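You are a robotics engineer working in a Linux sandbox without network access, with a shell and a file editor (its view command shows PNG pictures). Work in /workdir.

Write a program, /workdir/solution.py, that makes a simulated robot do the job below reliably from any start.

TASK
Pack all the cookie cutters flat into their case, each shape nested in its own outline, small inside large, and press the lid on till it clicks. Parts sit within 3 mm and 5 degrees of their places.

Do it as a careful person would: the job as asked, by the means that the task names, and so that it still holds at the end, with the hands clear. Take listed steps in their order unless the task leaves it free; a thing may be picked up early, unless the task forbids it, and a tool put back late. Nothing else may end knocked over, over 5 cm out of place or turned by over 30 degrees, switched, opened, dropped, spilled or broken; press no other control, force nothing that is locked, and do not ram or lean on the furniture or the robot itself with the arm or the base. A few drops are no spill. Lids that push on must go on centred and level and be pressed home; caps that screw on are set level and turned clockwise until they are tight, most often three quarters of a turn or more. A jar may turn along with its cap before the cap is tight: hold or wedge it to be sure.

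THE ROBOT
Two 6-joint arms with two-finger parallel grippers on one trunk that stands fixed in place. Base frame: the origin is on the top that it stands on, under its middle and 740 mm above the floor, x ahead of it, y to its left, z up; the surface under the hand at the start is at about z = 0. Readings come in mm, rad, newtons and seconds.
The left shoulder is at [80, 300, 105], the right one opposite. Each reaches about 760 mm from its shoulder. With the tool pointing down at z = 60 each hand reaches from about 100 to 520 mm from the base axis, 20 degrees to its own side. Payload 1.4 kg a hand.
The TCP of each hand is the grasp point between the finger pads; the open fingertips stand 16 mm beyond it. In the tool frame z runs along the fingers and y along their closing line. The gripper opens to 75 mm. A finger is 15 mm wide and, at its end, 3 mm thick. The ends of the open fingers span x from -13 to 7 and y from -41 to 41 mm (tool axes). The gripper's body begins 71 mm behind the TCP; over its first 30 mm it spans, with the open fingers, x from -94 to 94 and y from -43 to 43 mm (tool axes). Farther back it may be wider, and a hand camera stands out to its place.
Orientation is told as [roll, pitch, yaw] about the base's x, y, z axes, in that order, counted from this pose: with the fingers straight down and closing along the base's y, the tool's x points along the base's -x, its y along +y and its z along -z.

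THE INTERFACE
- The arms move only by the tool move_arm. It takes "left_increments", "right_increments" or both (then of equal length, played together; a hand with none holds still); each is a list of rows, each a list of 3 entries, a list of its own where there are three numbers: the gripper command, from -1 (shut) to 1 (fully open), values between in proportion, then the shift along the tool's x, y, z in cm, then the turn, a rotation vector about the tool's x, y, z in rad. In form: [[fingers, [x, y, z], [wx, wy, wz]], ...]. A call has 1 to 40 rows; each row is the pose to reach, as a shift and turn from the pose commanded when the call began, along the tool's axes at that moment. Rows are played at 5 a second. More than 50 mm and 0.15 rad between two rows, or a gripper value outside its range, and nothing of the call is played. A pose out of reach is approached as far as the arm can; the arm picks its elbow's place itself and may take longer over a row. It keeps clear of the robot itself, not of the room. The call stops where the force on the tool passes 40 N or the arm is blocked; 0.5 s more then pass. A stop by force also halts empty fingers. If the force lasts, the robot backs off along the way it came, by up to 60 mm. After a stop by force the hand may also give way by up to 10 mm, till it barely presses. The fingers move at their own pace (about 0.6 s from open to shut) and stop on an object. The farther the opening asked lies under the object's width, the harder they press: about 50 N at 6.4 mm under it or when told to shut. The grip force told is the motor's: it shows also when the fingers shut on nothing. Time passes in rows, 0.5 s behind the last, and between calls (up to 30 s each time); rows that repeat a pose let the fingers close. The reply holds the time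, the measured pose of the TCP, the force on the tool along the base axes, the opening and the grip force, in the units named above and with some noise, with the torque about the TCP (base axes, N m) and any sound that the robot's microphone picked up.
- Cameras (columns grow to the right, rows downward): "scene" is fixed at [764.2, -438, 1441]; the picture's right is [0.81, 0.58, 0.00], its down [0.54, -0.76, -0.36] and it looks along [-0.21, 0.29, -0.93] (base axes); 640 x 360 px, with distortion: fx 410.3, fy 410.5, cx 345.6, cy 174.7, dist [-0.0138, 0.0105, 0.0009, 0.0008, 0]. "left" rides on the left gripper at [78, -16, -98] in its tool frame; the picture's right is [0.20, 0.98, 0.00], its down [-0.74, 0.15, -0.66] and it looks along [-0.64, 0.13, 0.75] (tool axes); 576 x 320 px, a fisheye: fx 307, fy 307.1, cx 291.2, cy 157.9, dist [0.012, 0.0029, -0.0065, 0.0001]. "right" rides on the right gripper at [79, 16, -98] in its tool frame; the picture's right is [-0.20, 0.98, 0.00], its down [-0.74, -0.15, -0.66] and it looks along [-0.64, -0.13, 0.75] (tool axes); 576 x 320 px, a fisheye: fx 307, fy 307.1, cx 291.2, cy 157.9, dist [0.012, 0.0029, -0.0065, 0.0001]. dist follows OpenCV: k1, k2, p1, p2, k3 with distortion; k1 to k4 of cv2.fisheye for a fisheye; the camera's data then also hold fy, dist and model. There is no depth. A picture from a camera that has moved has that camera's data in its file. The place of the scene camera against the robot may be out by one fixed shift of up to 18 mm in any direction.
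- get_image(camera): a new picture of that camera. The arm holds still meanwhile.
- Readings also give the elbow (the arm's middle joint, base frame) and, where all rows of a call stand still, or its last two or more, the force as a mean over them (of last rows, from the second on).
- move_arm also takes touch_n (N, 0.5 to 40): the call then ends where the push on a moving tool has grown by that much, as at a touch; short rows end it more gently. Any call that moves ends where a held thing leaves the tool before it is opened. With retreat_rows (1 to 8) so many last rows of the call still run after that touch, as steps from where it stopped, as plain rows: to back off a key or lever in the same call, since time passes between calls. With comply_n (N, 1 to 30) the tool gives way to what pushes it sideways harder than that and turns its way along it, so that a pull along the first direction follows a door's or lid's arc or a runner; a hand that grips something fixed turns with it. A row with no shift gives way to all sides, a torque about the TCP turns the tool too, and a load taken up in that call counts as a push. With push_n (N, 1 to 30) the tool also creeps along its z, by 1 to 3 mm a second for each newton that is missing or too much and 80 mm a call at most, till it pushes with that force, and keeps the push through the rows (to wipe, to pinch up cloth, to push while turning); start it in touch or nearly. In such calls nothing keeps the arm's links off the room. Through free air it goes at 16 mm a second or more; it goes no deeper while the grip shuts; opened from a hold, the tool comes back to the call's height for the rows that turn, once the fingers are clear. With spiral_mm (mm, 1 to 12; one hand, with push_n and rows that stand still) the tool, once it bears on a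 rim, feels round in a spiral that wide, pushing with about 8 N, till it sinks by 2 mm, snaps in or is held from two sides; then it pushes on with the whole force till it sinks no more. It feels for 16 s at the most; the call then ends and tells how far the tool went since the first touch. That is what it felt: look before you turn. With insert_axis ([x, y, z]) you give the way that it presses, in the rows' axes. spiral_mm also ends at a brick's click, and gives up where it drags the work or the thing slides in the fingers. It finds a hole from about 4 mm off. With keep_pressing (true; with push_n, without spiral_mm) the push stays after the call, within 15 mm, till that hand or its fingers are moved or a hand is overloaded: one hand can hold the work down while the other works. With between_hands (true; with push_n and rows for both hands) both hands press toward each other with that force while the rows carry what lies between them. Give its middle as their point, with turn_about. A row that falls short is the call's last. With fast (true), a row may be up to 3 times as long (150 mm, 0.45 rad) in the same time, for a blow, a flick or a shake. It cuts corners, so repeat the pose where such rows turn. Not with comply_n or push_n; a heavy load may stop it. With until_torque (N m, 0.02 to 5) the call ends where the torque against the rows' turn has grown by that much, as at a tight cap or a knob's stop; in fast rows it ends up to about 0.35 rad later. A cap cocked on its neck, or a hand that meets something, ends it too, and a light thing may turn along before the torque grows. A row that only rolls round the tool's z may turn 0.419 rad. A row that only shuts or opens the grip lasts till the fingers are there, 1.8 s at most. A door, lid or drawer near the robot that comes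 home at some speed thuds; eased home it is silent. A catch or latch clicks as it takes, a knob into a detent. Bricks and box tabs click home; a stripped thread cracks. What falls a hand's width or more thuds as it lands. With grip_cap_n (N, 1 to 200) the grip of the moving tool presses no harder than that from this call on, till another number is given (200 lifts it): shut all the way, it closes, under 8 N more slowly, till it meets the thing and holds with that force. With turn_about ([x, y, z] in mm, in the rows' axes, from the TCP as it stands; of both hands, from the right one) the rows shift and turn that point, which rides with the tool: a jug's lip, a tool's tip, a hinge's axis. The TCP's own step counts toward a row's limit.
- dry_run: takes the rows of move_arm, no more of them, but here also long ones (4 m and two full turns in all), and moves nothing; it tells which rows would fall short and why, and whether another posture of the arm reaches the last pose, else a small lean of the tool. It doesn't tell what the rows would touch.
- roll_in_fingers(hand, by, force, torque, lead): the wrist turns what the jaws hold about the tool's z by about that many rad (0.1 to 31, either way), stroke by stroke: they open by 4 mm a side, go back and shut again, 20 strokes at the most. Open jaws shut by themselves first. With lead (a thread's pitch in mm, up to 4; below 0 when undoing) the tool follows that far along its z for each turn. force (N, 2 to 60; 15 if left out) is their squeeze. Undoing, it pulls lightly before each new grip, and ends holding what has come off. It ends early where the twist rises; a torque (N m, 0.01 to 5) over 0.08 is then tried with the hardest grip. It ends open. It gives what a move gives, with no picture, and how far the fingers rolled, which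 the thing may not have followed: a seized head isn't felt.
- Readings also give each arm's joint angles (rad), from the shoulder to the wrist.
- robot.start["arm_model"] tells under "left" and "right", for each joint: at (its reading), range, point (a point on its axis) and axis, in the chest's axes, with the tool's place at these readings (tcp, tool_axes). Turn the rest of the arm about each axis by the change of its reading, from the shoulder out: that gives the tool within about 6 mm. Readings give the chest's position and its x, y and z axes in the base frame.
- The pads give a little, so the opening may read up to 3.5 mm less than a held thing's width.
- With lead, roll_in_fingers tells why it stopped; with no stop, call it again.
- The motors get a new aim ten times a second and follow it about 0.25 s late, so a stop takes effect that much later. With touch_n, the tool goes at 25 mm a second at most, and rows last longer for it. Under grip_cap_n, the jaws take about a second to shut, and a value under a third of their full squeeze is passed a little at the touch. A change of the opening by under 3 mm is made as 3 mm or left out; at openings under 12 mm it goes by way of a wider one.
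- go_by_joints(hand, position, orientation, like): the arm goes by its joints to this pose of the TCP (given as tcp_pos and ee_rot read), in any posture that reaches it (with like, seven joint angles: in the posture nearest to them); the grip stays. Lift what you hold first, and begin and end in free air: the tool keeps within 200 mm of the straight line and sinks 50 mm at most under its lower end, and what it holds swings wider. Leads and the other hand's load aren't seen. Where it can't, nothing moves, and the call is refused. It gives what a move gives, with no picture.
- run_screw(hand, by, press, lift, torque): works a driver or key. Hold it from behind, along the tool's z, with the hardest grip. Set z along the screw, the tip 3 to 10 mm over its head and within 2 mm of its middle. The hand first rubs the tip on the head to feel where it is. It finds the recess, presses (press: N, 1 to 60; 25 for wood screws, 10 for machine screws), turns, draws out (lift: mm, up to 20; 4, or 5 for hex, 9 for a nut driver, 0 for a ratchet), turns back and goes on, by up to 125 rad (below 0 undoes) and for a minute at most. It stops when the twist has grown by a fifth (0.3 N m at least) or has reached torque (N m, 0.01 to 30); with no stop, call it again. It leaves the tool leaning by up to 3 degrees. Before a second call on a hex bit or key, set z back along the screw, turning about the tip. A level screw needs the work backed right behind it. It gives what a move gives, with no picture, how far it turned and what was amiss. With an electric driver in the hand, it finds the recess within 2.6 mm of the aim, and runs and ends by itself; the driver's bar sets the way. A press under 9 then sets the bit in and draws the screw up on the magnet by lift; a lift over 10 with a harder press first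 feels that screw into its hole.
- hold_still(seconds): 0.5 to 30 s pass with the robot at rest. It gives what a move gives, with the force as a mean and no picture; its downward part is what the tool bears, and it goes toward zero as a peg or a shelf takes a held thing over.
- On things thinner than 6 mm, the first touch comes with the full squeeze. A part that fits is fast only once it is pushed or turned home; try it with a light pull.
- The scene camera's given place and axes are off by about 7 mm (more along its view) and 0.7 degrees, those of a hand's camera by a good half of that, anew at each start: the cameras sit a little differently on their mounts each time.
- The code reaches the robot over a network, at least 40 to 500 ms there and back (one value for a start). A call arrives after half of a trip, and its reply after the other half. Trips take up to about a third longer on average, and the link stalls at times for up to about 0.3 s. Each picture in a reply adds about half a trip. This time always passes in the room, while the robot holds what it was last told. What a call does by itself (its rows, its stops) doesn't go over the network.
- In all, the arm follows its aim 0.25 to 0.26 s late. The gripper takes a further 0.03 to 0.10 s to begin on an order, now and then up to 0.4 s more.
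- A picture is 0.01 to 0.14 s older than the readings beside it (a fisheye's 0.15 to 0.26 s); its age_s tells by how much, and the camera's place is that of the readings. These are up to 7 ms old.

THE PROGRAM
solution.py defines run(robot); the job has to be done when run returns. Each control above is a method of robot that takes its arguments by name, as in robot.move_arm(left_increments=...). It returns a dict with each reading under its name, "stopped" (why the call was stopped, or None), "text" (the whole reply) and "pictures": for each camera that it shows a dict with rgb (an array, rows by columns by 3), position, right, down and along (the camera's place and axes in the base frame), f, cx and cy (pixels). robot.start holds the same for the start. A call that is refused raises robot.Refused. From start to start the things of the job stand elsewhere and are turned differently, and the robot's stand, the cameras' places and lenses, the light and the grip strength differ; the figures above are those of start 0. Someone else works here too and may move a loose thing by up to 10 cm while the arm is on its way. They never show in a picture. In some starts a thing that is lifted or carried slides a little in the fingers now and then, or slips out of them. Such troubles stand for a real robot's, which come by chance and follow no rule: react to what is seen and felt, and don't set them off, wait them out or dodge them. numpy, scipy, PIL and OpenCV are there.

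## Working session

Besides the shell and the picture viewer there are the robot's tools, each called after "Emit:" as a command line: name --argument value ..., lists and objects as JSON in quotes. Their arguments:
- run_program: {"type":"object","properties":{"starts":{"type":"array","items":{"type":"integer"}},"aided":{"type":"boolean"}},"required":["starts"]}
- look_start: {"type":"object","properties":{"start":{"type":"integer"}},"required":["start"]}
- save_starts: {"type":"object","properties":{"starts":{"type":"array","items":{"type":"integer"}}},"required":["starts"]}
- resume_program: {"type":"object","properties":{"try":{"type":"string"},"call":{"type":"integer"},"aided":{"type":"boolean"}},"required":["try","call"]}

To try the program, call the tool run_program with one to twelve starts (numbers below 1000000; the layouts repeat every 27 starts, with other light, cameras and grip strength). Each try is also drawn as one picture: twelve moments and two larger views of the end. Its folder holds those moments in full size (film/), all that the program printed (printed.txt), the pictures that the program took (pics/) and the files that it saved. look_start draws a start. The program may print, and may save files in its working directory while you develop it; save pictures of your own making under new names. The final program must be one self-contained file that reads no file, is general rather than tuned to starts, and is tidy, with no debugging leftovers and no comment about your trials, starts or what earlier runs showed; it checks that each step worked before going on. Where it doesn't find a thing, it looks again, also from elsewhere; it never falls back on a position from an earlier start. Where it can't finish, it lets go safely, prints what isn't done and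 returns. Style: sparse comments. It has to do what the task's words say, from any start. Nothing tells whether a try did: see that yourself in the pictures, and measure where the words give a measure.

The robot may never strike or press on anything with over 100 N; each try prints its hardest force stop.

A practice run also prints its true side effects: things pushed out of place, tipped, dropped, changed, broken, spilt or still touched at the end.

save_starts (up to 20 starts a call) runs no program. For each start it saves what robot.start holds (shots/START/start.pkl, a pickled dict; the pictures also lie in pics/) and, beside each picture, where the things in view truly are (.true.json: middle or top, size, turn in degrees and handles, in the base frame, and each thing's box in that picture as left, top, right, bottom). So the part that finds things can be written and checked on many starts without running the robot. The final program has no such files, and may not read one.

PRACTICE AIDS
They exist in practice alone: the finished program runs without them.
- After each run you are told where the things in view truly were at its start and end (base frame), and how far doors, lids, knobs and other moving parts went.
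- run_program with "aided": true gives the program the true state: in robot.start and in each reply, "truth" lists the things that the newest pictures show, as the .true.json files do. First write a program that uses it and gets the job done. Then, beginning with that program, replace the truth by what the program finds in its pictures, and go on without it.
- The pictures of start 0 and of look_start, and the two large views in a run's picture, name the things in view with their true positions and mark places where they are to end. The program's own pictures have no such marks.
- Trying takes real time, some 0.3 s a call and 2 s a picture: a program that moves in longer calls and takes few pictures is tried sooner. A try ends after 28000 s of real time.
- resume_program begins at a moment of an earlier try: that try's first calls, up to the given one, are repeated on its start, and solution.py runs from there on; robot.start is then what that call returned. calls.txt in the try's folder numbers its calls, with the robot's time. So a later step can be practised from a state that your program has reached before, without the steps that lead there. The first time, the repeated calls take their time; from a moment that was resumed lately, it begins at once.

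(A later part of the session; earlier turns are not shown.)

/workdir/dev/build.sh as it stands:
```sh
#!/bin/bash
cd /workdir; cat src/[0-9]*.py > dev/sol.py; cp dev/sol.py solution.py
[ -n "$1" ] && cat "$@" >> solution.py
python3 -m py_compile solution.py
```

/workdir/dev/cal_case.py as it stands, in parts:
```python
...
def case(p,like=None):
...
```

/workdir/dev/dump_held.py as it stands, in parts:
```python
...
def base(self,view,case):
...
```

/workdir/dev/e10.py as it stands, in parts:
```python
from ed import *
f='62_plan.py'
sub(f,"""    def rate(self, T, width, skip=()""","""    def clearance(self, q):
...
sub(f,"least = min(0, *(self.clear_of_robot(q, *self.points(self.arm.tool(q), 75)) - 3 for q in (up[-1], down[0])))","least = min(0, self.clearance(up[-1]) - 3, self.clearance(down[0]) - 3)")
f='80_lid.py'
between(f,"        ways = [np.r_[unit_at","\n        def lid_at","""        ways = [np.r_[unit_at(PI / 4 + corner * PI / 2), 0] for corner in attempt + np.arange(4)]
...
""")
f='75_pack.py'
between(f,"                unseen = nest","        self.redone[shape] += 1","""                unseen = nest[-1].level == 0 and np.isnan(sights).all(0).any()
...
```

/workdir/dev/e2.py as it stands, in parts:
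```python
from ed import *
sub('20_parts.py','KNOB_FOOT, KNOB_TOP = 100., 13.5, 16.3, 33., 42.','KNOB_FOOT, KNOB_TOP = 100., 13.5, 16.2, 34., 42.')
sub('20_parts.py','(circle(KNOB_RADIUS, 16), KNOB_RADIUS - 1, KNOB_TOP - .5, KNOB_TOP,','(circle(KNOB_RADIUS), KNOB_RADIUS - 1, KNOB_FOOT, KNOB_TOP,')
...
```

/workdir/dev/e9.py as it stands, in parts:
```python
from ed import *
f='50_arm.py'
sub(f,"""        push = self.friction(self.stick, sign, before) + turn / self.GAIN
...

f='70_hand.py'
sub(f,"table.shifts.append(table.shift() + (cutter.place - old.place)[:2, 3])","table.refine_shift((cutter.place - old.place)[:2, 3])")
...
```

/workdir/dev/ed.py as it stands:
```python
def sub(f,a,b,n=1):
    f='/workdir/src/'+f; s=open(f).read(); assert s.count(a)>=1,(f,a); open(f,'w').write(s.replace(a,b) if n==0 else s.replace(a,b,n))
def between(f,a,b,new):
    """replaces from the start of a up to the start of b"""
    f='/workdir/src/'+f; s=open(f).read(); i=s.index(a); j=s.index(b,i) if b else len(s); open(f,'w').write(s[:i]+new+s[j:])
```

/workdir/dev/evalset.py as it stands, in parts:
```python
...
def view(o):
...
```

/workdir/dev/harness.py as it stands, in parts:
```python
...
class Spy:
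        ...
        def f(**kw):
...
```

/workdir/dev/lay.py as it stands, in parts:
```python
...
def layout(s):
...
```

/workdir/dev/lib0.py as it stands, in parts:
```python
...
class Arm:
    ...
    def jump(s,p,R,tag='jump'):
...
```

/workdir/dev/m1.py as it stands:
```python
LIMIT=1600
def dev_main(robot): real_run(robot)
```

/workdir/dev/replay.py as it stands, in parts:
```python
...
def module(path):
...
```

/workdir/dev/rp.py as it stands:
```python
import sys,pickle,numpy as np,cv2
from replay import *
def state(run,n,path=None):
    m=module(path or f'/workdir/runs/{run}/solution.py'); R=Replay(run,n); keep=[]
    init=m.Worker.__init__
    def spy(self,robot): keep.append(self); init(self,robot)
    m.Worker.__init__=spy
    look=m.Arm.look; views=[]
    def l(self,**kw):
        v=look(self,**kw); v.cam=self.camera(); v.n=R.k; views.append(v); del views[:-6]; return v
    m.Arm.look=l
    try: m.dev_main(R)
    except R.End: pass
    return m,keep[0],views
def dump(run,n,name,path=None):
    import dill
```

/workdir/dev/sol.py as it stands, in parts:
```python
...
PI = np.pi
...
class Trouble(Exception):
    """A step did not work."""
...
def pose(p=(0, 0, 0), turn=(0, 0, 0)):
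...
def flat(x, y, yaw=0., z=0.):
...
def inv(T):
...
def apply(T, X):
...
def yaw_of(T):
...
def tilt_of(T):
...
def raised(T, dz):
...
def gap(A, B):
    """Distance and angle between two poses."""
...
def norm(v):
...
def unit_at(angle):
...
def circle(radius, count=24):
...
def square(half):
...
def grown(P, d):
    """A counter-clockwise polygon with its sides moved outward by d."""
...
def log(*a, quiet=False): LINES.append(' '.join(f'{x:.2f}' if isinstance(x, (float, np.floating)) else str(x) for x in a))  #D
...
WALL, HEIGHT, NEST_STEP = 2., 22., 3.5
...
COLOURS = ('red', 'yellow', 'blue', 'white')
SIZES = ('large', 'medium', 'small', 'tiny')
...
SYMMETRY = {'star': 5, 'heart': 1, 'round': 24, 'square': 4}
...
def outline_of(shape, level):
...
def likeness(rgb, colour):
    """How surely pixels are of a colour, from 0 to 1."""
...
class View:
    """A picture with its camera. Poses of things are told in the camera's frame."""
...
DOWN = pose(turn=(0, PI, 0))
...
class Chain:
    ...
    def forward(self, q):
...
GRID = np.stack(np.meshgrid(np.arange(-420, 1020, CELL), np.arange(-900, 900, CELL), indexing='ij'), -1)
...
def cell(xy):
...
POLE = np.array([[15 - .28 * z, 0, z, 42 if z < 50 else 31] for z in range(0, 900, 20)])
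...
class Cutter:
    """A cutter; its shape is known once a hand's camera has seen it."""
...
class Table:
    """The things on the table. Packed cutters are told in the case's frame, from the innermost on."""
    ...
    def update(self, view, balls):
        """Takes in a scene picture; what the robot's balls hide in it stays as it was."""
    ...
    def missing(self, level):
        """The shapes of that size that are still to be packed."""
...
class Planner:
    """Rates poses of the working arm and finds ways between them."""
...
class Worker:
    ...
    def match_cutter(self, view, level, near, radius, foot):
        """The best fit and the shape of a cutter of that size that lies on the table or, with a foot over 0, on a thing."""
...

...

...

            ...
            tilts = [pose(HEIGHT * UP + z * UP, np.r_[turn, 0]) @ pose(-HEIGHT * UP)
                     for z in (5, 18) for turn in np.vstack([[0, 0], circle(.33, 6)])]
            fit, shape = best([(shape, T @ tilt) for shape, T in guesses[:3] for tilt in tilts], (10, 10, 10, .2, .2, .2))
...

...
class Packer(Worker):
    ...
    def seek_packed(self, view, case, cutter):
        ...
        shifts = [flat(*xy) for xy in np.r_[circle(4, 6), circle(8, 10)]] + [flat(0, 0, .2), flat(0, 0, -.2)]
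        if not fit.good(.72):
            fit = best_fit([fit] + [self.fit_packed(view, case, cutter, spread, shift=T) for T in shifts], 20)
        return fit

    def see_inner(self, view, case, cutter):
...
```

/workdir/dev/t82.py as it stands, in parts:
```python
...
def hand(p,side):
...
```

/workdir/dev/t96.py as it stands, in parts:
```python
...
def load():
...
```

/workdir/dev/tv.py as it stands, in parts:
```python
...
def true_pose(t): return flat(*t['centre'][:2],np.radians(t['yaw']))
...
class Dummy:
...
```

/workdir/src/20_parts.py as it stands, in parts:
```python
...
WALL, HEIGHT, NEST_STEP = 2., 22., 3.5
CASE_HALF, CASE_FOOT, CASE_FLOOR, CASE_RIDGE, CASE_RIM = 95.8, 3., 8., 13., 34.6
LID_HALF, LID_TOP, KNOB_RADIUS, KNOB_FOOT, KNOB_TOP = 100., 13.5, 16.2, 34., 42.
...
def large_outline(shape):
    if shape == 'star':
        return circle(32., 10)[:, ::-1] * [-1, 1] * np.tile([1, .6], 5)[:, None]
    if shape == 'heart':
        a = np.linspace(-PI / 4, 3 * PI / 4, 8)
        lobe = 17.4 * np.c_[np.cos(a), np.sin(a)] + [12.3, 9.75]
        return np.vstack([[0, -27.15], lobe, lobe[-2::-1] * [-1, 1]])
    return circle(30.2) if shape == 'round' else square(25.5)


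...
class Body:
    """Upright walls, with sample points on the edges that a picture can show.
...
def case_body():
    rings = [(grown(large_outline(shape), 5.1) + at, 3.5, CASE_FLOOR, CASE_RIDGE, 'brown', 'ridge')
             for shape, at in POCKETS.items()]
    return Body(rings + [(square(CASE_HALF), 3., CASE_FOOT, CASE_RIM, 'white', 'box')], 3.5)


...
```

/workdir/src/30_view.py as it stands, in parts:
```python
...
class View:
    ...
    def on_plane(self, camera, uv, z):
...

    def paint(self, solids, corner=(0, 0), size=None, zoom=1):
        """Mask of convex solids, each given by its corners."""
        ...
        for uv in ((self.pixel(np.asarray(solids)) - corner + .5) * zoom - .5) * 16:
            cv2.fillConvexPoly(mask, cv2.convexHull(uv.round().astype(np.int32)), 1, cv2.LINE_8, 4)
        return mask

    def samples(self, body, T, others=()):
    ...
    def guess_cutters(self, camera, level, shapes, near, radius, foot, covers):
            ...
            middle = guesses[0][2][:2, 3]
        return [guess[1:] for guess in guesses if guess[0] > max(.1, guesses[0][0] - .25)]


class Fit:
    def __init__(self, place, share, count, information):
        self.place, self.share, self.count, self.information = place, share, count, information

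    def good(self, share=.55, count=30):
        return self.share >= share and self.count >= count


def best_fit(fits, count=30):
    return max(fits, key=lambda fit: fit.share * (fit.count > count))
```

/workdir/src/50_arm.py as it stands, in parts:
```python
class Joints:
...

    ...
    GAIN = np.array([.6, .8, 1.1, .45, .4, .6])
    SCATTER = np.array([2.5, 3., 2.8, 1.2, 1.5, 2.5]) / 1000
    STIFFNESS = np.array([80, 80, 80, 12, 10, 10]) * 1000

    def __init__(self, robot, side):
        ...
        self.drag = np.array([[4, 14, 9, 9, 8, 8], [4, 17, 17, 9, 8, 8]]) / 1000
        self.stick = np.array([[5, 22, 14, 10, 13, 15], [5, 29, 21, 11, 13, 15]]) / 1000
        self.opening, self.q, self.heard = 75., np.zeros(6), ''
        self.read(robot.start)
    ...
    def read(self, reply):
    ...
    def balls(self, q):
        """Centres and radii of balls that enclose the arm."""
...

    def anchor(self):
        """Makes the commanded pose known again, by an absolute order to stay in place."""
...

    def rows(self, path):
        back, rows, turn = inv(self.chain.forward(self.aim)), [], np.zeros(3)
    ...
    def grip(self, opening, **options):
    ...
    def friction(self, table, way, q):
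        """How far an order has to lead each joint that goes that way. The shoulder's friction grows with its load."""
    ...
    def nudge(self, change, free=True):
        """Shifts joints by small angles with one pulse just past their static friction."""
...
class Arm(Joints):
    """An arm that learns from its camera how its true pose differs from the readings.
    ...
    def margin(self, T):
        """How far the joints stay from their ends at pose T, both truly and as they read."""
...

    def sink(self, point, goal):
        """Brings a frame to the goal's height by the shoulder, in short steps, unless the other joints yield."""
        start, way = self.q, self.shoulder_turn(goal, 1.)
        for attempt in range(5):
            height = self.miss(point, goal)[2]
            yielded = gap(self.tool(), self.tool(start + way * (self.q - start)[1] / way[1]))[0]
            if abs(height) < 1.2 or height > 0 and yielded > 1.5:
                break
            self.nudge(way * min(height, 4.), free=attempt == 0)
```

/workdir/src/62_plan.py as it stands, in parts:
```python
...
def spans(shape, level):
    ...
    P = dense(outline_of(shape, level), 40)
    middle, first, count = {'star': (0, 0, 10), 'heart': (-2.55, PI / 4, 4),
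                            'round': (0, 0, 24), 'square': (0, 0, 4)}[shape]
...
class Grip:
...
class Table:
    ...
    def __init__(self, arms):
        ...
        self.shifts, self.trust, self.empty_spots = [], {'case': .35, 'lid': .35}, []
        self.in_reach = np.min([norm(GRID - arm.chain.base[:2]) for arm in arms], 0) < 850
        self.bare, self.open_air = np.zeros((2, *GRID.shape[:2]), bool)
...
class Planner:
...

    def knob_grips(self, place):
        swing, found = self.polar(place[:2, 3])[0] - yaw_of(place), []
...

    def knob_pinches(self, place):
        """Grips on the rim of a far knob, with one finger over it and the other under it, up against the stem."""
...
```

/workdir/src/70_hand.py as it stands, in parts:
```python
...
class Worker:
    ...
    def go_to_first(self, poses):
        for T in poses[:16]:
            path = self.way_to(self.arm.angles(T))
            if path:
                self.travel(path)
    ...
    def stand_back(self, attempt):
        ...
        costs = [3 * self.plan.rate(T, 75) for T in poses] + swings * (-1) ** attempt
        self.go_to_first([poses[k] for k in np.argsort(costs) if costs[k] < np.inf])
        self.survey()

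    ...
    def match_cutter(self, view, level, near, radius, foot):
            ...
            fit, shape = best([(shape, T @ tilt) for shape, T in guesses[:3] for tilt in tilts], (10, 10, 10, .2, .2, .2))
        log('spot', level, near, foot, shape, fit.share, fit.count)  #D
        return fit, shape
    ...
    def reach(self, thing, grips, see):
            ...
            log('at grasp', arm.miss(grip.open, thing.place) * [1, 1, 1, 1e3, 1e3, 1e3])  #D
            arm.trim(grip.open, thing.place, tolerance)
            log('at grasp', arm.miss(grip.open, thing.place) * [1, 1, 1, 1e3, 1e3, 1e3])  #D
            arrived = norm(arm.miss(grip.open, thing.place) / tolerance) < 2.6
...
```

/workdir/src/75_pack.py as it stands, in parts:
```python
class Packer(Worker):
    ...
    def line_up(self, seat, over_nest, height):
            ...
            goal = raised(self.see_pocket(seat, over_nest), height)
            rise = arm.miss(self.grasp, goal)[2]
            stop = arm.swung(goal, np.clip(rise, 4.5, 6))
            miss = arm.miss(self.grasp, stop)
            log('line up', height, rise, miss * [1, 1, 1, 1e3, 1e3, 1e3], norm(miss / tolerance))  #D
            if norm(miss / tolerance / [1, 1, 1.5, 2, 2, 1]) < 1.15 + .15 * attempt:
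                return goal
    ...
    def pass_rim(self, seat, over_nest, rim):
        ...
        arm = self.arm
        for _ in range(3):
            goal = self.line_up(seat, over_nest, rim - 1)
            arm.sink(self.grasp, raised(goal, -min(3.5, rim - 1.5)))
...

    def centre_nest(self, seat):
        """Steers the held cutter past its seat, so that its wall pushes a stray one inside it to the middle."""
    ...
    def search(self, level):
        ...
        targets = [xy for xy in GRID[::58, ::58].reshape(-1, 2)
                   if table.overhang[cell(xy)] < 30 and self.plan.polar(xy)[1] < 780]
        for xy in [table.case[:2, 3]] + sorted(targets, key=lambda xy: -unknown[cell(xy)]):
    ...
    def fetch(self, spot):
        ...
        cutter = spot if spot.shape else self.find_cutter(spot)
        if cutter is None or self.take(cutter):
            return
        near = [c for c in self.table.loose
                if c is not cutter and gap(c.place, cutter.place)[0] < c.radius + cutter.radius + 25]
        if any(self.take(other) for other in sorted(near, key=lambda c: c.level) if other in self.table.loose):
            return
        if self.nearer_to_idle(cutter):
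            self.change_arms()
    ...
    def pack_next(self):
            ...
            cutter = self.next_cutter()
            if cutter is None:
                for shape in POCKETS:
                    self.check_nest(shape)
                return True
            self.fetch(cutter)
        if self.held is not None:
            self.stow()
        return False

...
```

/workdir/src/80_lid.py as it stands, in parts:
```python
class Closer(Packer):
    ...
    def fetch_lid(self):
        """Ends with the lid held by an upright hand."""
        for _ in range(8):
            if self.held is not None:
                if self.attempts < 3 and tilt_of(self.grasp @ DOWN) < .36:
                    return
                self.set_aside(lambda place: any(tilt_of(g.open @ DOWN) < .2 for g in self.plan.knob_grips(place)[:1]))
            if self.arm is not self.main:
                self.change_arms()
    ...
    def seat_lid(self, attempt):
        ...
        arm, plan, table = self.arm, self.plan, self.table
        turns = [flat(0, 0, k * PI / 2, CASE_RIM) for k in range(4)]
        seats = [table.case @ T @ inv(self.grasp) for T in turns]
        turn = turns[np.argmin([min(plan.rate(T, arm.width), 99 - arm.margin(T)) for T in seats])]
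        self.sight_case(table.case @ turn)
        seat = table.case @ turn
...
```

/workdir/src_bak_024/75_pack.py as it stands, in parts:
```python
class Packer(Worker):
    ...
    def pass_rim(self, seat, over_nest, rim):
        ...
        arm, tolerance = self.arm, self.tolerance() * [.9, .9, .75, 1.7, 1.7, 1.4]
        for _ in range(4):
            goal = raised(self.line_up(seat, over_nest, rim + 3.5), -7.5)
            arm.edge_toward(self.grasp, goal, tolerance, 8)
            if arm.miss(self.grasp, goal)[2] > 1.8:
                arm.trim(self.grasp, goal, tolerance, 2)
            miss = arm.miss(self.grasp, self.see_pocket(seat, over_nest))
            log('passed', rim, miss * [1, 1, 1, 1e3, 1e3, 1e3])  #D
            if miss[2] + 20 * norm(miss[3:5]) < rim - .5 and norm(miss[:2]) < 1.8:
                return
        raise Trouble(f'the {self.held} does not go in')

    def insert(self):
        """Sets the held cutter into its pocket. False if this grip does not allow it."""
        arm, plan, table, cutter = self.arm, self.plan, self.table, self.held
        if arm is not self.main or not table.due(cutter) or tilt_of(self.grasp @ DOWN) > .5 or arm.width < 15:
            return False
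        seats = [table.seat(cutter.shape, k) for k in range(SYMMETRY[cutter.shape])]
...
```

```bash
cd /workdir/dev && cat > /tmp/e1.py <<'E'
from ed import *
# model
sub('20_parts.py',"95.8, 3., 8., 13., 34.6","95.6, 4.2, 8., 13., 34.6")
sub('20_parts.py',"circle(32., 10)","circle(31.7, 10)")
sub('20_parts.py',"17.4 * np.c_[np.cos(a), np.sin(a)] + [12.3, 9.75]","17.26 * np.c_[np.cos(a), np.sin(a)] + [12.3, 9.66]")
sub('20_parts.py',"[0, -27.15]","[0, -27.04]")
sub('20_parts.py',"circle(30.2)","circle(29.95)")
sub('20_parts.py',"5.1) + at, 3.5,","5.15) + at, 3.7,")
sub('20_parts.py',"""    return Body(rings + [(square(CASE_HALF), 3., CASE_FOOT, CASE_RIM, 'white', 'box')], 3.5)
""","""    body = Body(rings + [(square(CASE_HALF), 3., CASE_FOOT, CASE_RIM, 'white', 'box')], 3.5)
    body.points[body.points[:, 2] == CASE_FOOT, :2] *= 1.006
    return body
""")
sub('62_plan.py',"(-2.55, PI / 4, 4)","(-2.64, PI / 4, 4)")
# friction estimate
sub('50_arm.py',"""    SCATTER =""","""    STICK = np.array([[5, 23, 15, 12, 14, 16], [5, 29, 24, 11, 14, 16]]) / 1000
    SCATTER =""")
sub('50_arm.py',"""        self.stick = np.array([[5, 22, 14, 10, 13, 15], [5, 29, 21, 11, 13, 15]]) / 1000
""","""        self.stick = self.STICK.copy()
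""")
between('50_arm.py',"    def anchor(self):","    def rows(self",'''    def jump(self, q):
        """Goes to joint angles by the robot's own way. This absolute order makes the commanded pose known."""
        T = self.chain.forward(q)
        angles = Rotation.from_matrix((T @ DOWN)[:3, :3]).as_euler('xyz')
        try:
            self.read(self.robot.go_by_joints(hand=self.side, position=T[:3, 3].tolist(), orientation=angles.tolist(),
                                              like=list(self.reply[self.side + '_joint angles'])))
        except self.robot.Refused:
            log('ANCHOR refused')  #D
            return
        self.aim, self.sure = q, not self.reply['stopped']

    def anchor(self):
        self.jump(np.clip(self.motor, self.chain.low + [.03, .03, .05, .03, .03, .03], self.chain.high - .03))
        self.doubt_friction(.01)

    def doubt_friction(self, limit):
        """Forgets what a touch may have added to the learned friction."""
        self.stick = np.clip(self.stick, self.STICK - limit, self.STICK + limit)

''')
between('50_arm.py',"    def sink(self",None,'''    def sink(self, point, goal):
        """Brings a frame to the goal's height by the shoulder, in short steps, unless it is pushed aside."""
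        start, way = self.q, self.shoulder_turn(goal, 1.)
        self.doubt_friction(.005)
        for attempt in range(6):
            miss, on_course = self.miss(point, goal), start + way * (self.q - start)[1] / way[1]
            if abs(miss[2]) < 1.2 or miss[2] > 0 and norm((miss - self.miss(point, goal, on_course))[:2]) > 1.5:
                break
            self.nudge(way * min(miss[2], 3. if way[3] else 4.) + (on_course - self.q) * (way != 0), free=attempt == 0)

''')
# pass_rim
between('75_pack.py',"        for _ in range(3):\n            goal = self.line_up","    def centre_nest",'''        for _ in range(4):
            goal = self.line_up(seat, over_nest, rim - 1)
            arm.sink(self.grasp, raised(goal, -min(5.5, rim - 1.5)))
            miss = arm.miss(self.grasp, self.see_pocket(seat, over_nest))
            log('passed', rim, miss * [1, 1, 1, 1e3, 1e3, 1e3])  #D
            if miss[2] + 20 * norm(miss[3:5]) < max(rim - 2, 4) and norm(miss[:2]) < 2.5:
                return
            aside = arm.miss(self.grasp, goal)
            if norm(aside[:2]) > 2 and self.table.nests[self.held.shape]:  # it would hook the inner one on its way up
                arm.trim(self.grasp, raised(goal, aside[2] + 1), np.array([1, 1, 2, .05, .05, 1]), 2)
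            arm.sink(self.grasp, raised(goal, 5))
            if over_nest and miss[2] < rim + 2:
                self.move([arm.angles(raised(goal, 25) @ inv(self.grasp))], step=8)
        raise Trouble(f'the {self.held} does not go in')

''')
sub('75_pack.py',"""            rise = arm.miss(self.grasp, goal)[2]
            stop = arm.swung(goal, np.clip(rise, 4.5, 6))
""","""            rise, *turn = arm.miss(self.grasp, goal)[2:5]
            cocked = threaded and norm(turn) > .09
            stop = arm.swung(goal, max(rise + 1, 4.5) if cocked else np.clip(rise, 4.5, 6))
""")
sub('75_pack.py',"""< 1.15 + .15 * attempt:""","""< 1.15 + .15 * attempt and not cocked:""")
# far picks
sub('70_hand.py',"""            arm.trim(grip.open, thing.place, tolerance)
""","""            arm.trim(grip.open, thing.place, tolerance * np.interp(arm.q[2], (.7, .9), (2.4, 1)))
""")
# outer first
sub('75_pack.py',"""        if cutter is None or self.take(cutter):
            return
        near = [c for c in self.table.loose
                if c is not cutter and gap(c.place, cutter.place)[0] < c.radius + cutter.radius + 25]
        if any(self.take(other) for other in sorted(near, key=lambda c: c.level) if other in self.table.loose):
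            return
""","""        if cutter is None:
            return
        near = [c for c in self.table.loose if gap(c.place, cutter.place)[0] < c.radius + cutter.radius + 25]
        near.sort(key=lambda c: c.level)
        around = [c for c in near if c.level < cutter.level and norm((c.place - cutter.place)[:2, 3]) < 15]
        if any(self.take(c) for c in dict.fromkeys(around + [cutter] + near) if c in self.table.loose):
            return
""")
# behind the robot
sub('62_plan.py',"for arm in arms], 0) < 850","for arm in arms], 0) < np.where(GRID[..., 0] > -90, 850, 0)")
sub('75_pack.py',"if table.overhang[cell(xy)] < 30 and self.plan.polar(xy)[1] < 780]","if table.overhang[cell(xy)] < 30 and self.plan.polar(xy)[1] < 780 and xy[0] > 0]")
sub('70_hand.py',"""        for T in poses[:16]:
            path = self.way_to(self.arm.angles(T))
""","""        for q in map(self.arm.angles, poses[:16]):
            path = self.arm.chain.margin(q) > 0 and self.way_to(q)
""")
sub('70_hand.py',"""        self.go_to_first([poses[k] for k in np.argsort(costs) if costs[k] < np.inf])
""","""        poses = [poses[k] for k in np.argsort(costs) if costs[k] < np.inf]
        if poses and not self.go_to_first(poses) and self.held is None:
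            self.arm.jump(self.arm.angles(raised(poses[0], 40)))
""")
# knob grips
between('62_plan.py',"    def knob_grips","    def knob_pinches",'''    def lid_seats(self, tool):
        """The costs of putting the lid on in each of its four turns, with the tool at that pose on the lid."""
        seats = [self.table.case @ flat(0, 0, k * PI / 2, CASE_RIM) @ tool for k in range(4)]
        return np.array([max(self.rate(raised(T, rise), 32) for rise in (-10, 22)) for T in seats])

    def knob_grips(self, place):
        """Grips across the knob, the best first. Those that do not suit the case cost over 50."""
        swing, found = self.polar(place[:2, 3])[0] - yaw_of(place), []
        for roll, tilt in itertools.product(np.arange(-5, 6) * .3, (0, .15, .3, .42, .52, .62, .72, .8)):
            T = hand_pose(0, 0, KNOB_FOOT + 3, swing + roll, tilt) @ pose((0, 0, 8 - 4 * tilt))
            cost = self.rate(place @ T, 60, ['knob'], .07) + 4 * tilt + .3 * abs(roll)
            if cost < np.inf:
                cost += min(self.lid_seats(T).min() / 2, 50) if tilt < .36 else 50
            found.append(Grip(cost, inv(T), 2 * KNOB_RADIUS, 60))
        return best_first(found)

''')
sub('80_lid.py',"""                if self.attempts < 3 and tilt_of(self.grasp @ DOWN) < .36:
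                    return
                self.set_aside(lambda place: any(tilt_of(g.open @ DOWN) < .2 for g in self.plan.knob_grips(place)[:1]))
""","""                suits = tilt_of(self.grasp @ DOWN) < .38 and self.plan.lid_seats(inv(self.grasp)).min() < np.inf
                if self.attempts < 3 and (suits or regrips > 4):
                    return
                self.set_aside(lambda place: any(grip.cost < 50 for grip in self.plan.knob_grips(place)))
""")
sub('80_lid.py','''        """Ends with the lid held by an upright hand."""
        for _ in range(8):''','''        """Ends with the lid in a grip that suits the case."""
        for regrips in range(8):''')
sub('80_lid.py',"""        turns = [flat(0, 0, k * PI / 2, CASE_RIM) for k in range(4)]
        seats = [table.case @ T @ inv(self.grasp) for T in turns]
        turn = turns[np.argmin([min(plan.rate(T, arm.width), 99 - arm.margin(T)) for T in seats])]
""","""        turns = [flat(0, 0, k * PI / 2, CASE_RIM) for k in range(4)]
        margins = np.array([arm.margin(table.case @ T @ inv(self.grasp)) for T in turns])
        turn = turns[np.argmin(np.minimum(plan.lid_seats(inv(self.grasp)), 99 - margins))]
""")
E
PYTHONPATH=. python3 /tmp/e1.py && cd .. && dev/build.sh dev/harness.py dev/m1.py; cat dev/t_plan.py | head -40; cat dev/replay.py
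```

```text
from lay import *
import sys,time
def world(s):
    st=start(s); T=layout(s); side='left' if s==22 else 'right'
    arm=Arm(Dummy(st),side); idle=Arm(Dummy(st),'right' if s==22 else 'left'); idle.q=idle.angles(hand_pose(235,idle.chain.base[1],110,0,0)); tb=Table()
    tb.update(TopView(View(st['pictures']['scene']),np.vstack([POLE,arm.balls(arm.q),idle.balls(idle.motor)]),[arm.chain.base[:2],idle.chain.base[:2]]))
    tb.case=true_pose(T['cookie cutter case']) if 'cookie cutter case' in T else flat(*tb.case[:2,3],-PI/4); tb.lid=true_pose(T['cutter case lid'])
    tb.loose=[Cutter(SIZES.index(n.split()[0]),true_pose(t),n.split()[1]) for n,t in T.items() if n.endswith('cutter')]
    return arm,tb,Planner(arm,idle,tb)
if __name__=='__main__':
  for s in [int(a) for a in sys.argv[1:]] or range(27):
    arm,tb,P=world(s); o=[]; t0=time.time()
    home=arm.angles(P.viewpoints(np.r_[tb.case[:2,3],10])[0])
    for c in sorted(tb.loose,key=lambda c:-c.level):
        pk=P.picks(c,c.place); az,r=P.polar(c.place[:2,3]); vp=P.viewpoints(np.r_[c.place[:2,3],11])
        if not vp: o.append(f'NOVIEW {c} r{r:.0f}')
        if not pk:
            pk=P.pinches(c); o.append(f'{"pinch" if pk else "NONE"} {c} r{r:.0f} '+' '.join(f'{tilt_of(g[0].open@DOWN):.2f}' for g in (pk,) if g))
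        if pk and not any(next(P.routes(home,arm.angles(c.place@inv(g.open))),None) for g in pk[:5]): o.append(f'NOROUTE {c} r{r:.0f}')
        tb.loose.remove(c); tb.nests[c.shape].append(Cutter(c.level,tb.seat(c.shape),c.shape))
    print(s,f'{time.time()-t0:.0f}s','; '.join(o).replace(' cutter',''),flush=True)
"""python3 replay.py RUN [solution]: replays a run's replies through the present code"""
import sys,pickle,cv2,numpy as np,importlib.util
class Replay:
    replay=True
    class Refused(Exception): pass
    class End(BaseException): pass
    def __init__(s,run,until=None): s.start,s.L=pickle.load(open(f'/workdir/runs/{run}/log.pkl','rb')); s.k=0; s.until=until or len(s.L)
    def __getattr__(s,name):
        def f(**kw):
            if s.k>=s.until: raise s.End()
            e=s.L[s.k]; s.k+=1
            if e['call']!=name: print('DIVERGED at',s.k,e['call'],name); raise s.End()
            if 'refused' in e: raise s.Refused(e['refused'])
            return unpack(e['r'])
        return f
def unpack(r):
    r=dict(r)
    if 'pictures' in r: r['pictures']={c:dict(p,rgb=cv2.imdecode(p['rgb'],1)) for c,p in r['pictures'].items()}
    return r
def module(path):
    spec=importlib.util.spec_from_file_location('m',path); m=importlib.util.module_from_spec(spec); spec.loader.exec_module(m); return m
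def until(run,n,path=None):
    """state of the program just after call n"""
    m=module(path or f'/workdir/runs/{run}/solution.py'); R=Replay(run,n); keep=[]
    init=m.Worker.__init__
    def spy(self,robot): keep.append(self); init(self,robot)
    m.Worker.__init__=spy
    look=m.Arm.look; views=[]
    def l(self):
        v=look(self); v.cam=self.camera(); v.n=R.k; views.append(v); return v
    m.Arm.look=l
    try: m.dev_main(R)
    except R.End: pass
    except m.Trouble as e: print('trouble',e)
    return m,keep[0],views
```

```bash
cd /workdir/dev && PYTHONPATH=. python3 - <<'E'
from ed import *
sub('50_arm.py',"""        self.aim, self.sure = q, not self.reply['stopped']
""","""        self.aim, self.sure = (self.motor, False) if self.reply['stopped'] else (q, True)
""")
E
cd .. && dev/build.sh dev/harness.py dev/m1.py; cd dev; cat lay.py; cat > t105.py <<'E'
from lay import *
import sys,time
def world(s):
    st=start(s); T=layout(s); side='left' if s==22 else 'right'
    arm=Arm(Dummy(st),side); idle=Arm(Dummy(st),'right' if s==22 else 'left'); idle.q=idle.angles(hand_pose(235,idle.chain.base[1],110,0,0)); tb=Table((arm,idle))
    tb.update(View(st['pictures']['scene']),np.vstack([POLE,arm.balls(arm.q),idle.balls(idle.motor)]))
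    tb.case=true_pose(T['cookie cutter case']) if 'cookie cutter case' in T else flat(*tb.case[:2,3],-PI/4); tb.lid=true_pose(T['cutter case lid'])
    tb.loose=[Cutter(SIZES.index(n.split()[0]),true_pose(t),n.split()[1]) for n,t in T.items() if n.endswith('cutter')]
    return arm,tb,Planner(arm,idle,tb)
if __name__=='__main__':
  for s in range(27):
    arm,tb,P=world(s); tb.loose=[]; t0=time.time()
    def show(place):
        g=P.knob_grips(place)
        return ' '.join(f'{tilt_of(x.open@DOWN):.2f}:{x.cost:.1f}' for x in g[:2])+(f' seats {P.lid_seats(inv(g[0].open)).round(1)}' if g else '')
    sw=P.polar(tb.case[:2,3])[0]
    print(s,f'case {P.polar(tb.case[:2,3])[1]:.0f} lid {P.polar(tb.lid[:2,3])[1]:.0f}',show(tb.lid),'| aside',show(flat(*arm.chain.base[:2]+380*unit_at(sw-.8),.3)),f'{time.time()-t0:.1f}s')
E
python3 t105.py
```

```text
from tv import *
import json,glob
def layout(s):
    T={}
    for f in glob.glob(f'/workdir/shots/{s}/pics/*.true.json'):
        for t in json.load(open(f))['things']: T[t['name']]=t
    return T
def start(s): return pickle.load(open(f'/workdir/shots/{s}/start.pkl','rb'))
if __name__=='__main__':
  st=start(0); c=Chain(st,'right'); print(c.low,c.high); c=Chain(st,'left'); print(c.low,c.high)
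  for s in range(27):
    T=layout(s); o=[]
    sg=-1 if s==22 else 1
    for n,t in T.items():
        p=np.array(t['centre'][:2]); r=norm(p-[60,-300*sg]); l=norm(p-[60,300*sg])
        if 'lid' in n or 'case' in n: o.insert(0,f"{n[-4:]} {p} {t['yaw']:.0f} r{r:.0f}")
        elif n.endswith('cutter') and (r>650 or r<170): o.append(f"{n[:-7]} {p} r{r:.0f} l{l:.0f}")
    print(s,len([n for n in T if n.endswith('cutter')]),[n for n in T if 'cutter' not in n],'; '.join(o))
0 case 392 lid 767  | aside 0.00:0.1 0.00:0.2 seats [0.1 0.6 0.2 inf] 0.2s
1 case 260 lid 537 0.42:51.9 0.42:52.0 seats [inf 0.1 0.1 inf] | aside 0.00:0.1 0.00:0.2 seats [inf 0.1 0.1 0.2] 0.2s
2 case 391 lid 683  | aside 0.00:0.1 0.00:0.2 seats [0.1 0.6 0.2 inf] 0.2s
3 case 391 lid 768  | aside 0.00:0.1 0.00:0.2 seats [0.1 0.6 0.2 inf] 0.2s
4 case 381 lid 685  | aside 0.00:0.1 0.00:0.2 seats [0.1 0.4 0.1 inf] 0.2s
5 case 353 lid 693  | aside 0.00:0.1 0.00:0.2 seats [0.1 0.1 0.1 inf] 0.2s
6 case 492 lid 817  | aside 0.30:2.1 0.30:2.2 seats [inf 0.8 inf inf] 0.1s
7 case 399 lid 728  | aside 0.00:0.1 0.00:0.2 seats [0.1 0.9 0.3 inf] 0.2s
8 case 324 lid 666  | aside 0.00:0.1 0.00:0.2 seats [0.1 0.1 0.1 inf] 0.2s
9 case 369 lid 736  | aside 0.00:0.1 0.00:0.2 seats [0.1 0.2 0.1 inf] 0.2s
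10 case 391 lid 731  | aside 0.00:0.1 0.00:0.2 seats [0.1 0.6 0.2 inf] 0.2s
11 case 392 lid 732  | aside 0.00:0.1 0.00:0.2 seats [0.1 0.6 0.2 inf] 0.2s
12 case 392 lid 752  | aside 0.00:0.1 0.00:0.2 seats [0.1 0.6 0.2 inf] 0.2s
13 case 353 lid 651 0.80:54.0 0.80:55.3 seats [0.1 0.6 inf inf] | aside 0.00:0.1 0.00:0.2 seats [0.1 0.1 0.1 inf] 0.2s
14 case 353 lid 628 0.80:53.4 0.80:53.5 seats [0.1 inf inf 0.1] | aside 0.00:0.1 0.00:0.2 seats [0.1 0.1 0.1 inf] 0.2s
15 case 209 lid 211 0.00:0.2 0.00:0.3 seats [0.1 0.9 inf 0.1] | aside 0.00:0.1 0.00:0.2 seats [0.1 inf 0.1 0.1] 0.3s
16 case 392 lid 723  | aside 0.00:0.1 0.00:0.2 seats [0.1 0.6 0.2 inf] 0.2s
17 case 391 lid 699  | aside 0.00:0.1 0.00:0.2 seats [0.1 0.6 0.2 inf] 0.2s
18 case 350 lid 677  | aside 0.00:0.1 0.00:0.2 seats [0.1 0.1 0.1 inf] 0.2s
19 case 353 lid 676  | aside 0.00:0.1 0.00:0.2 seats [0.1 0.1 0.1 inf] 0.2s
20 case 353 lid 660 0.80:55.8 seats [0.1 0.1 inf inf] | aside 0.00:0.1 0.00:0.2 seats [0.1 0.1 0.1 inf] 0.2s
21 case 391 lid 671  | aside 0.00:0.1 0.00:0.2 seats [0.1 0.6 0.2 inf] 0.2s
22 case 324 lid 603 0.72:53.1 0.62:53.2 seats [inf inf 0.1 0.1] | aside 0.00:0.1 0.00:0.2 seats [inf 0.1 0.1 0.1] 0.2s
23 case 392 lid 696  | aside 0.00:0.1 0.00:0.2 seats [0.1 0.6 0.2 inf] 0.2s
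24 case 209 lid 225 0.00:0.2 0.00:0.3 seats [0.1 inf 0.1 0.1] | aside 0.00:0.1 0.00:0.2 seats [0.1 inf 0.1 0.1] 0.4s
25 case 353 lid 705  | aside 0.00:0.1 0.00:0.2 seats [0.1 0.1 0.1 inf] 0.2s
26 case 353 lid 758  | aside 0.00:0.1 0.00:0.2 seats [0.1 0.1 0.1 inf] 0.2s
```

```bash
cd /workdir && sed -n 1360,1448p runs/042_start105/log.txt | grep "^#\|^spot\|TROUBLE\|CHECK\|nest\|aside" | cut -c1-150; cat dev/pics.py dev/tr.py
```

```text
  nest 1 False 0.38 0.09 19 [-3.5 -0.6 -0.   0.5  0.  97.9]
#780 right
  nest 1 True 0.23 0.08 18 [ -2.1   0.4   0.    1.6   2.5 131. ]
TROUBLE the medium heart cutter does not show in its pocket
#782 right
#783 scene
#787 right
#791 right
  nest 1 True 0.37 0.10 28 [ 3.4  5.8 -0.1  4.8  2.7 10.3]
TROUBLE the medium heart cutter does not show in its pocket
#793 right
#795 scene
#799 right
aside [ 393.8 -481.7] 1 0.00 0.00
#804 right
#812 right
CHECK medium heart cutter 0.26 0.15 [ 7.1 -0.9] [ -0.6  -2.    1.3 -75.7  54.8]
#816 right
CHECK medium heart cutter 0.24 0.14 [7.7 0.8] [ -2.3  -2.7  -0.2 -39.9  -8.9]
#820 right
CHECK medium heart cutter 0.36 0.22 [5.1 4.7] [  2.4   0.8   0.4  56.  -93.3]
#824 right
CHECK medium heart cutter 0.21 0.30 [6.5 3.7] [ -3.2  -2.6   1.4 -65.5 129. ]
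TROUBLE the medium heart cutter does not show in its pocket
#828 scene
#832 right
spot 1 [ 215.9 -297.9] 0.00 None 0 0
spot 1 [ 215.9 -297.9] 13.00 heart 0.55 46
#836 right
spot 1 [ 215.9 -297.9] 0.00 None 0 0
spot 1 [ 215.9 -297.9] 13.00 heart 0.54 50
#840 right
spot 1 [ 215.9 -297.9] 0.00 None 0 0
spot 1 [ 215.9 -297.9] 13.00 heart 0.51 63
#841 scene
"""pics.py RUN out n1 n2 ...: contact sheet of the pictures of those calls, with truth of a name"""
import pickle,sys,cv2,numpy as np
run,out=sys.argv[1:3]; ns=[int(a) for a in sys.argv[3:] if a.isdigit()]; name=[a for a in sys.argv[3:] if not a.isdigit()]
st,L=pickle.load(open(f'/workdir/runs/{run}/log.pkl','rb')); ims=[]
for n in ns:
    r=L[n-1]['r']
    for c,p in r['pictures'].items():
        im=cv2.imdecode(p['rgb'],1)[...,::-1].copy(); im=cv2.resize(im,(576,320))
        cv2.putText(im,str(n),(5,20),0,.7,(255,255,255),2); ims.append(im)
    for t in r.get('truth',[]):
        if name and name[0] in t['name']: print(n,t['name'],t['centre'],t['yaw'],t['tilt'])
while len(ims)%2: ims.append(ims[0]*0)
cv2.imwrite(out,np.vstack([np.hstack(ims[k:k+2]) for k in range(0,len(ims),2)]))
"""tr.py RUN a b name...: truth per call"""
import pickle,sys,numpy as np
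st,L=pickle.load(open(f'/workdir/runs/{sys.argv[1]}/log.pkl','rb'))
for i in range(int(sys.argv[2])-1,int(sys.argv[3])):
    r=L[i].get('r',{})
    if L[i]['call']=='dry_run': continue
    t=[x for x in r.get('truth',[]) if any(n in x['name'] for n in sys.argv[4:])]
    side='right' if 'right' in str(L[i]['kw'])[:30] else 'left'
    print(i+1,L[i]['call'][:4],r.get(side+'_tcp_pos',''),r.get(side+'_force',''),r.get(side+'_finger_gap',''),r.get('stopped') or '',' '.join(f"{x['name'][:2]}{x['name'].split()[1][:2]}{[int(v) for v in x['centre']]}t{x.get('tilt')}" for x in t))
```

```bash
cd /workdir && python3 dev/pics.py 042_start105 /tmp/a.png 816 832 836 840 "medium heart"
```

```text
816 medium heart cutter [193.0, -293.0, 33.0] 142.0 34
832 medium heart cutter [193.0, -293.0, 33.0] 142.0 34
836 medium heart cutter [193.0, -293.0, 33.0] 142.0 34
840 medium heart cutter [193.0, -293.0, 33.0] 142.0 34
```

View /tmp/a.png

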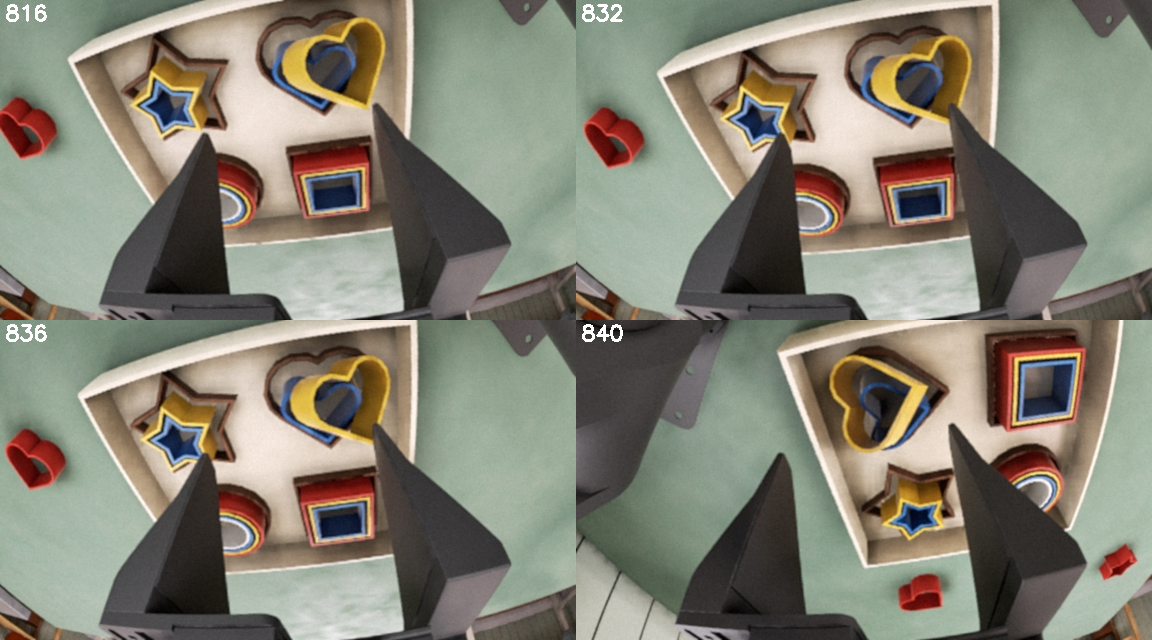

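```bash
cd /workdir/dev && cat > t106.py <<'E'
from rp import *
m,job,views=state('042_start105',840)
sys.modules['m']=m
job.robot=None
for a in (job.arm,job.idle): a.robot=None; a.reply={k:v for k,v in a.reply.items() if k!='pictures'}
pickle.dump((job,views),open('lean105.pkl','wb'))
print([v.n for v in views])
E
python3 t106.py; python3 - <<'E'
import pickle
D=pickle.load(open('/workdir/dev/lying.pkl','rb')); print(type(D),len(D)); d=D[0]
print([ (k,type(v)) for k,v in d.items()] if isinstance(d,dict) else [type(x) for x in d])
E
grep -l "lying.pkl" *.py
```

```text
Trying again: the tiny round cutter is not on its seat.
Trying again: the medium heart cutter does not show in its pocket.
Trying again: the medium heart cutter does not show in its pocket.
Trying again: the medium heart cutter does not show in its pocket.
[816, 820, 824, 832, 836, 840]
<class 'list'> 18
[('run', <class 'str'>), ('n', <class 'int'>), ('name', <class 'str'>), ('view', <class 'dict'>), ('truth', <class 'dict'>), ('case', <class 'numpy.ndarray'>), ('lid', <class 'numpy.ndarray'>)]
```

```bash
cd /workdir/dev && python3 - <<'E'
import pickle,numpy as np
np.set_printoptions(precision=1,suppress=True,linewidth=200)
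D=pickle.load(open('/workdir/dev/lying.pkl','rb'))
for d in D: print(d['run'],d['n'],d['name'],d['truth']['centre'],d['truth']['tilt'],d['view']['cam'][:3,3])
print(D[0]['view'].keys(), D[0]['truth'])
E
```

```text
036_start38 59 large square [741.0, -445.0, 25.0] 90 [ 652.  -307.6  154.8]
036_start38 64 large square [741.0, -445.0, 25.0] 90 [ 611.1 -489.4  118.4]
036_start38 69 large square [741.0, -445.0, 25.0] 90 [ 654.  -304.7  159.2]
036_start38 74 large square [741.0, -445.0, 25.0] 90 [ 635.3 -325.8  157.7]
036_start57 53 large round [789.0, -523.0, 30.0] 90 [ 623.7 -568.4  116.8]
036_start57 57 large round [789.0, -523.0, 30.0] 90 [ 623.6 -568.3  118.3]
036_start57 62 large round [789.0, -523.0, 30.0] 90 [ 652.2 -359.8  152.6]
036_start57 68 large round [789.0, -523.0, 30.0] 90 [ 622.1 -450.9  138.4]
036_start57 101 small round [745.0, -381.0, 23.0] 90 [ 630.8 -446.7  139.8]
036_start57 105 small round [745.0, -381.0, 23.0] 90 [ 632.2 -447.3  137.5]
036_start57 110 small round [745.0, -381.0, 23.0] 90 [ 636.1 -260.6  159.9]
036_start103 64 medium star [815.0, 402.0, 22.0] 90 [644.6 462.5 117.6]
036_start103 69 medium star [815.0, 402.0, 22.0] 90 [680.8 276.4 153.8]
036_start103 74 medium star [815.0, 402.0, 22.0] 90 [644.7 464.2 120.2]
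036_start44 57 small round [809.0, -359.0, 23.0] 90 [ 647.8 -448.9  122.7]
036_start44 61 small round [809.0, -359.0, 23.0] 90 [ 645.5 -446.1  126.1]
036_start44 66 small round [809.0, -359.0, 23.0] 90 [ 631.5 -222.8  149.2]
036_start44 71 small round [809.0, -359.0, 23.0] 90 [534.9  -3.9 183.5]
dict_keys(['rgb', 'size', 'focal', 'centre', 'dist', 'fisheye', 'told', 'blocked', 'mount', 'slot', 'cam', 'n']) {'name': 'large square cutter', 'centre': [741.0, -445.0, 25.0], 'size': [51.0, 51.0, 22.0], 'yaw': 49.0, 'tilt': 90, 'foot_top_z': [0.0, 51.0]}
```

```bash
cd /workdir/dev && cat > t107.py <<'E'
from rp import *
import time
m=module('/workdir/dev/sol.py'); sys.modules['m']=m
job,views=pickle.load(open('lean105.pkl','rb'))
for v in views:
    job.arm.camera=lambda: v.cam
    t=time.time(); f,shape=job.match_cutter(v,1,np.array([215.9,-297.9]),40,13.)
    T=v.cam@f.place; print(v.n,shape,round(f.share,2),f.count,m.apply(T,(0,0,11)),np.degrees([m.tilt_of(T),m.yaw_of(T)]),round(time.time()-t,1))
E
python3 t107.py; PYTHONPATH=. python3 - <<'E'
from ed import *
sub('70_hand.py',"np.vstack([[0, 0], circle(.33, 6)])]","np.vstack([[0, 0], circle(.3, 6), circle(.58, 10)])]")
E
./build.sh; python3 t107.py
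```

```text
816 heart 0.55 58 [ 201.8 -292.1   33.7] [ 30.  148.8] 1.4
820 heart 0.49 62 [ 199.6 -292.    35.5] [ 10.9 143.3] 1.3
824 heart 0.53 62 [ 203.2 -292.4   34.7] [ 14.1 144.8] 1.3
832 heart 0.53 40 [ 203.  -278.8   15.8] [ 21.3 166.3] 1.3
836 heart 0.49 44 [ 202.5 -281.5   21.4] [ 19.5 165.6] 1.3
840 heart 0.43 51 [ 206.2 -293.9   28.4] [ 19.7 145. ] 1.2
816 heart 0.54 55 [ 204.1 -282.6   24.7] [ 35.2 157.4] 2.8
820 heart 0.49 62 [ 199.6 -292.    35.5] [ 10.9 143.3] 2.8
824 heart 0.56 69 [ 203.9 -294.9   34.5] [ 23.1 143.8] 2.9
832 heart 0.56 43 [ 203.  -279.5   17.3] [ 21.4 163.9] 2.7
836 heart 0.6 53 [ 204.5 -282.5   25. ] [ 32.3 156.4] 2.6
840 heart 0.46 49 [ 207.5 -295.2   25.7] [ 18.9 145.9] 2.7
```

```bash
cd /workdir/dev && cat > /tmp/e2.py <<'E'
from ed import *
sub('70_hand.py',"np.vstack([[0, 0], circle(.3, 6), circle(.58, 10)])]","np.vstack([[0, 0], circle(.33, 6)])]")
sub('30_view.py','''        return [guess[1:] for guess in guesses if guess[0] > max(.1, guesses[0][0] - .25)]
''','''        return [guess[1:] for guess in guesses if guess[0] > max(.1, guesses[0][0] - .25)]

    def guess_leaning(self, camera, level, shapes, near, foot):
        """The same for a cutter that leans on something or lies on its side, from the patch of colour at a point."""
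        ink = np.uint8(likeness(self.rgb, COLOURS[level]) > .4)
        _, labels, stats, middles = cv2.connectedComponentsWithStats(cv2.dilate(ink, np.ones((3, 3), np.uint8)))
        aside = norm(self.on_plane(camera, middles, foot + HEIGHT)[:, :2] - near) + 1e4 / stats[:, 4]
        patch, guesses = ink * (labels == 1 + np.argmin(np.r_[aside[1:], 1e9])), []
        if not patch.any():
            return []
        middle = np.argwhere(patch).mean(0)[::-1]
        turns = np.vstack([circle(.3, 6), circle(.6, 12), circle(.9, 14), circle(PI / 2, 24)])
        for shape, turn in itertools.product(shapes, turns):
            P = grown(outline_of(shape, level), -1)
            walls = np.array([np.c_[np.roll(P, k, 0), np.full(len(P), z)] for k in (0, 1) for z in (0, HEIGHT)]).swapaxes(0, 1)
            for yaw in np.arange(0, 2 * PI / SYMMETRY[shape] - .01, PI / 10):
                T = pose(turn=np.r_[turn, 0]) @ flat(0, 0, yaw, -HEIGHT / 2)
                z, at = foot - apply(T, walls)[..., 2].min(), middle
                for _ in range(2):
                    place = pose(self.on_plane(camera, at, z)) @ T
                    corner = (middle - 110).astype(int)
                    mask = self.paint(apply(inv(camera) @ place, walls), corner, (220, 220), edge=2)
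                    mask &= 1 - cv2.getRectSubPix(np.uint8(self.blocked), (220, 220), corner + 109.5)
                    moments = cv2.moments(mask)
                    at = at + middle - corner - np.array([moments['m10'], moments['m01']]) / (moments['m00'] + 1e-6)
                both = np.count_nonzero(mask & cv2.getRectSubPix(patch, (220, 220), corner + 109.5))
                guesses.append((both / (moments['m00'] + patch.sum() - both), shape, place))
        return [guess[1:] for guess in sorted(guesses, key=lambda guess: -guess[0])]
''')
sub('30_view.py',"size=None, zoom=1):","size=None, zoom=1, edge=0):")
sub('30_view.py',"""            cv2.fillConvexPoly(mask, cv2.convexHull(uv.round().astype(np.int32)), 1, cv2.LINE_8, 4)
        return mask
""","""            cv2.fillConvexPoly(mask, cv2.convexHull(uv.round().astype(np.int32)), 1, cv2.LINE_8, 4)
        return cv2.dilate(mask, np.ones((edge + 1, edge + 1), np.uint8))
""")
sub('70_hand.py',"""        log('spot', level""","""        if not fit.good(.72):
            guesses = view.guess_leaning(camera, level, table.missing(level), near, foot)
            fit, shape = best(guesses[:16], (10, 10, 10, .2, .2, .2))
        log('spot', level""")
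E
PYTHONPATH=. python3 /tmp/e2.py; ./build.sh; python3 t107.py
```

```text
816 heart 0.88 104 [ 201.2 -292.    33.1] [ 35.3 146.3] 2.6
820 heart 0.96 120 [ 200.7 -292.1   33.1] [ 35.2 146.8] 2.5
824 heart 0.97 114 [ 200.4 -292.2   33.8] [ 35.  146.3] 2.5
832 heart 0.84 92 [ 202.5 -291.2   33. ] [ 35.3 146.3] 2.5
836 heart 0.84 95 [ 202.4 -291.3   33.2] [ 35.2 146.3] 2.5
840 heart 0.97 118 [ 201.9 -291.9   33.3] [ 35.  146.4] 2.5
```

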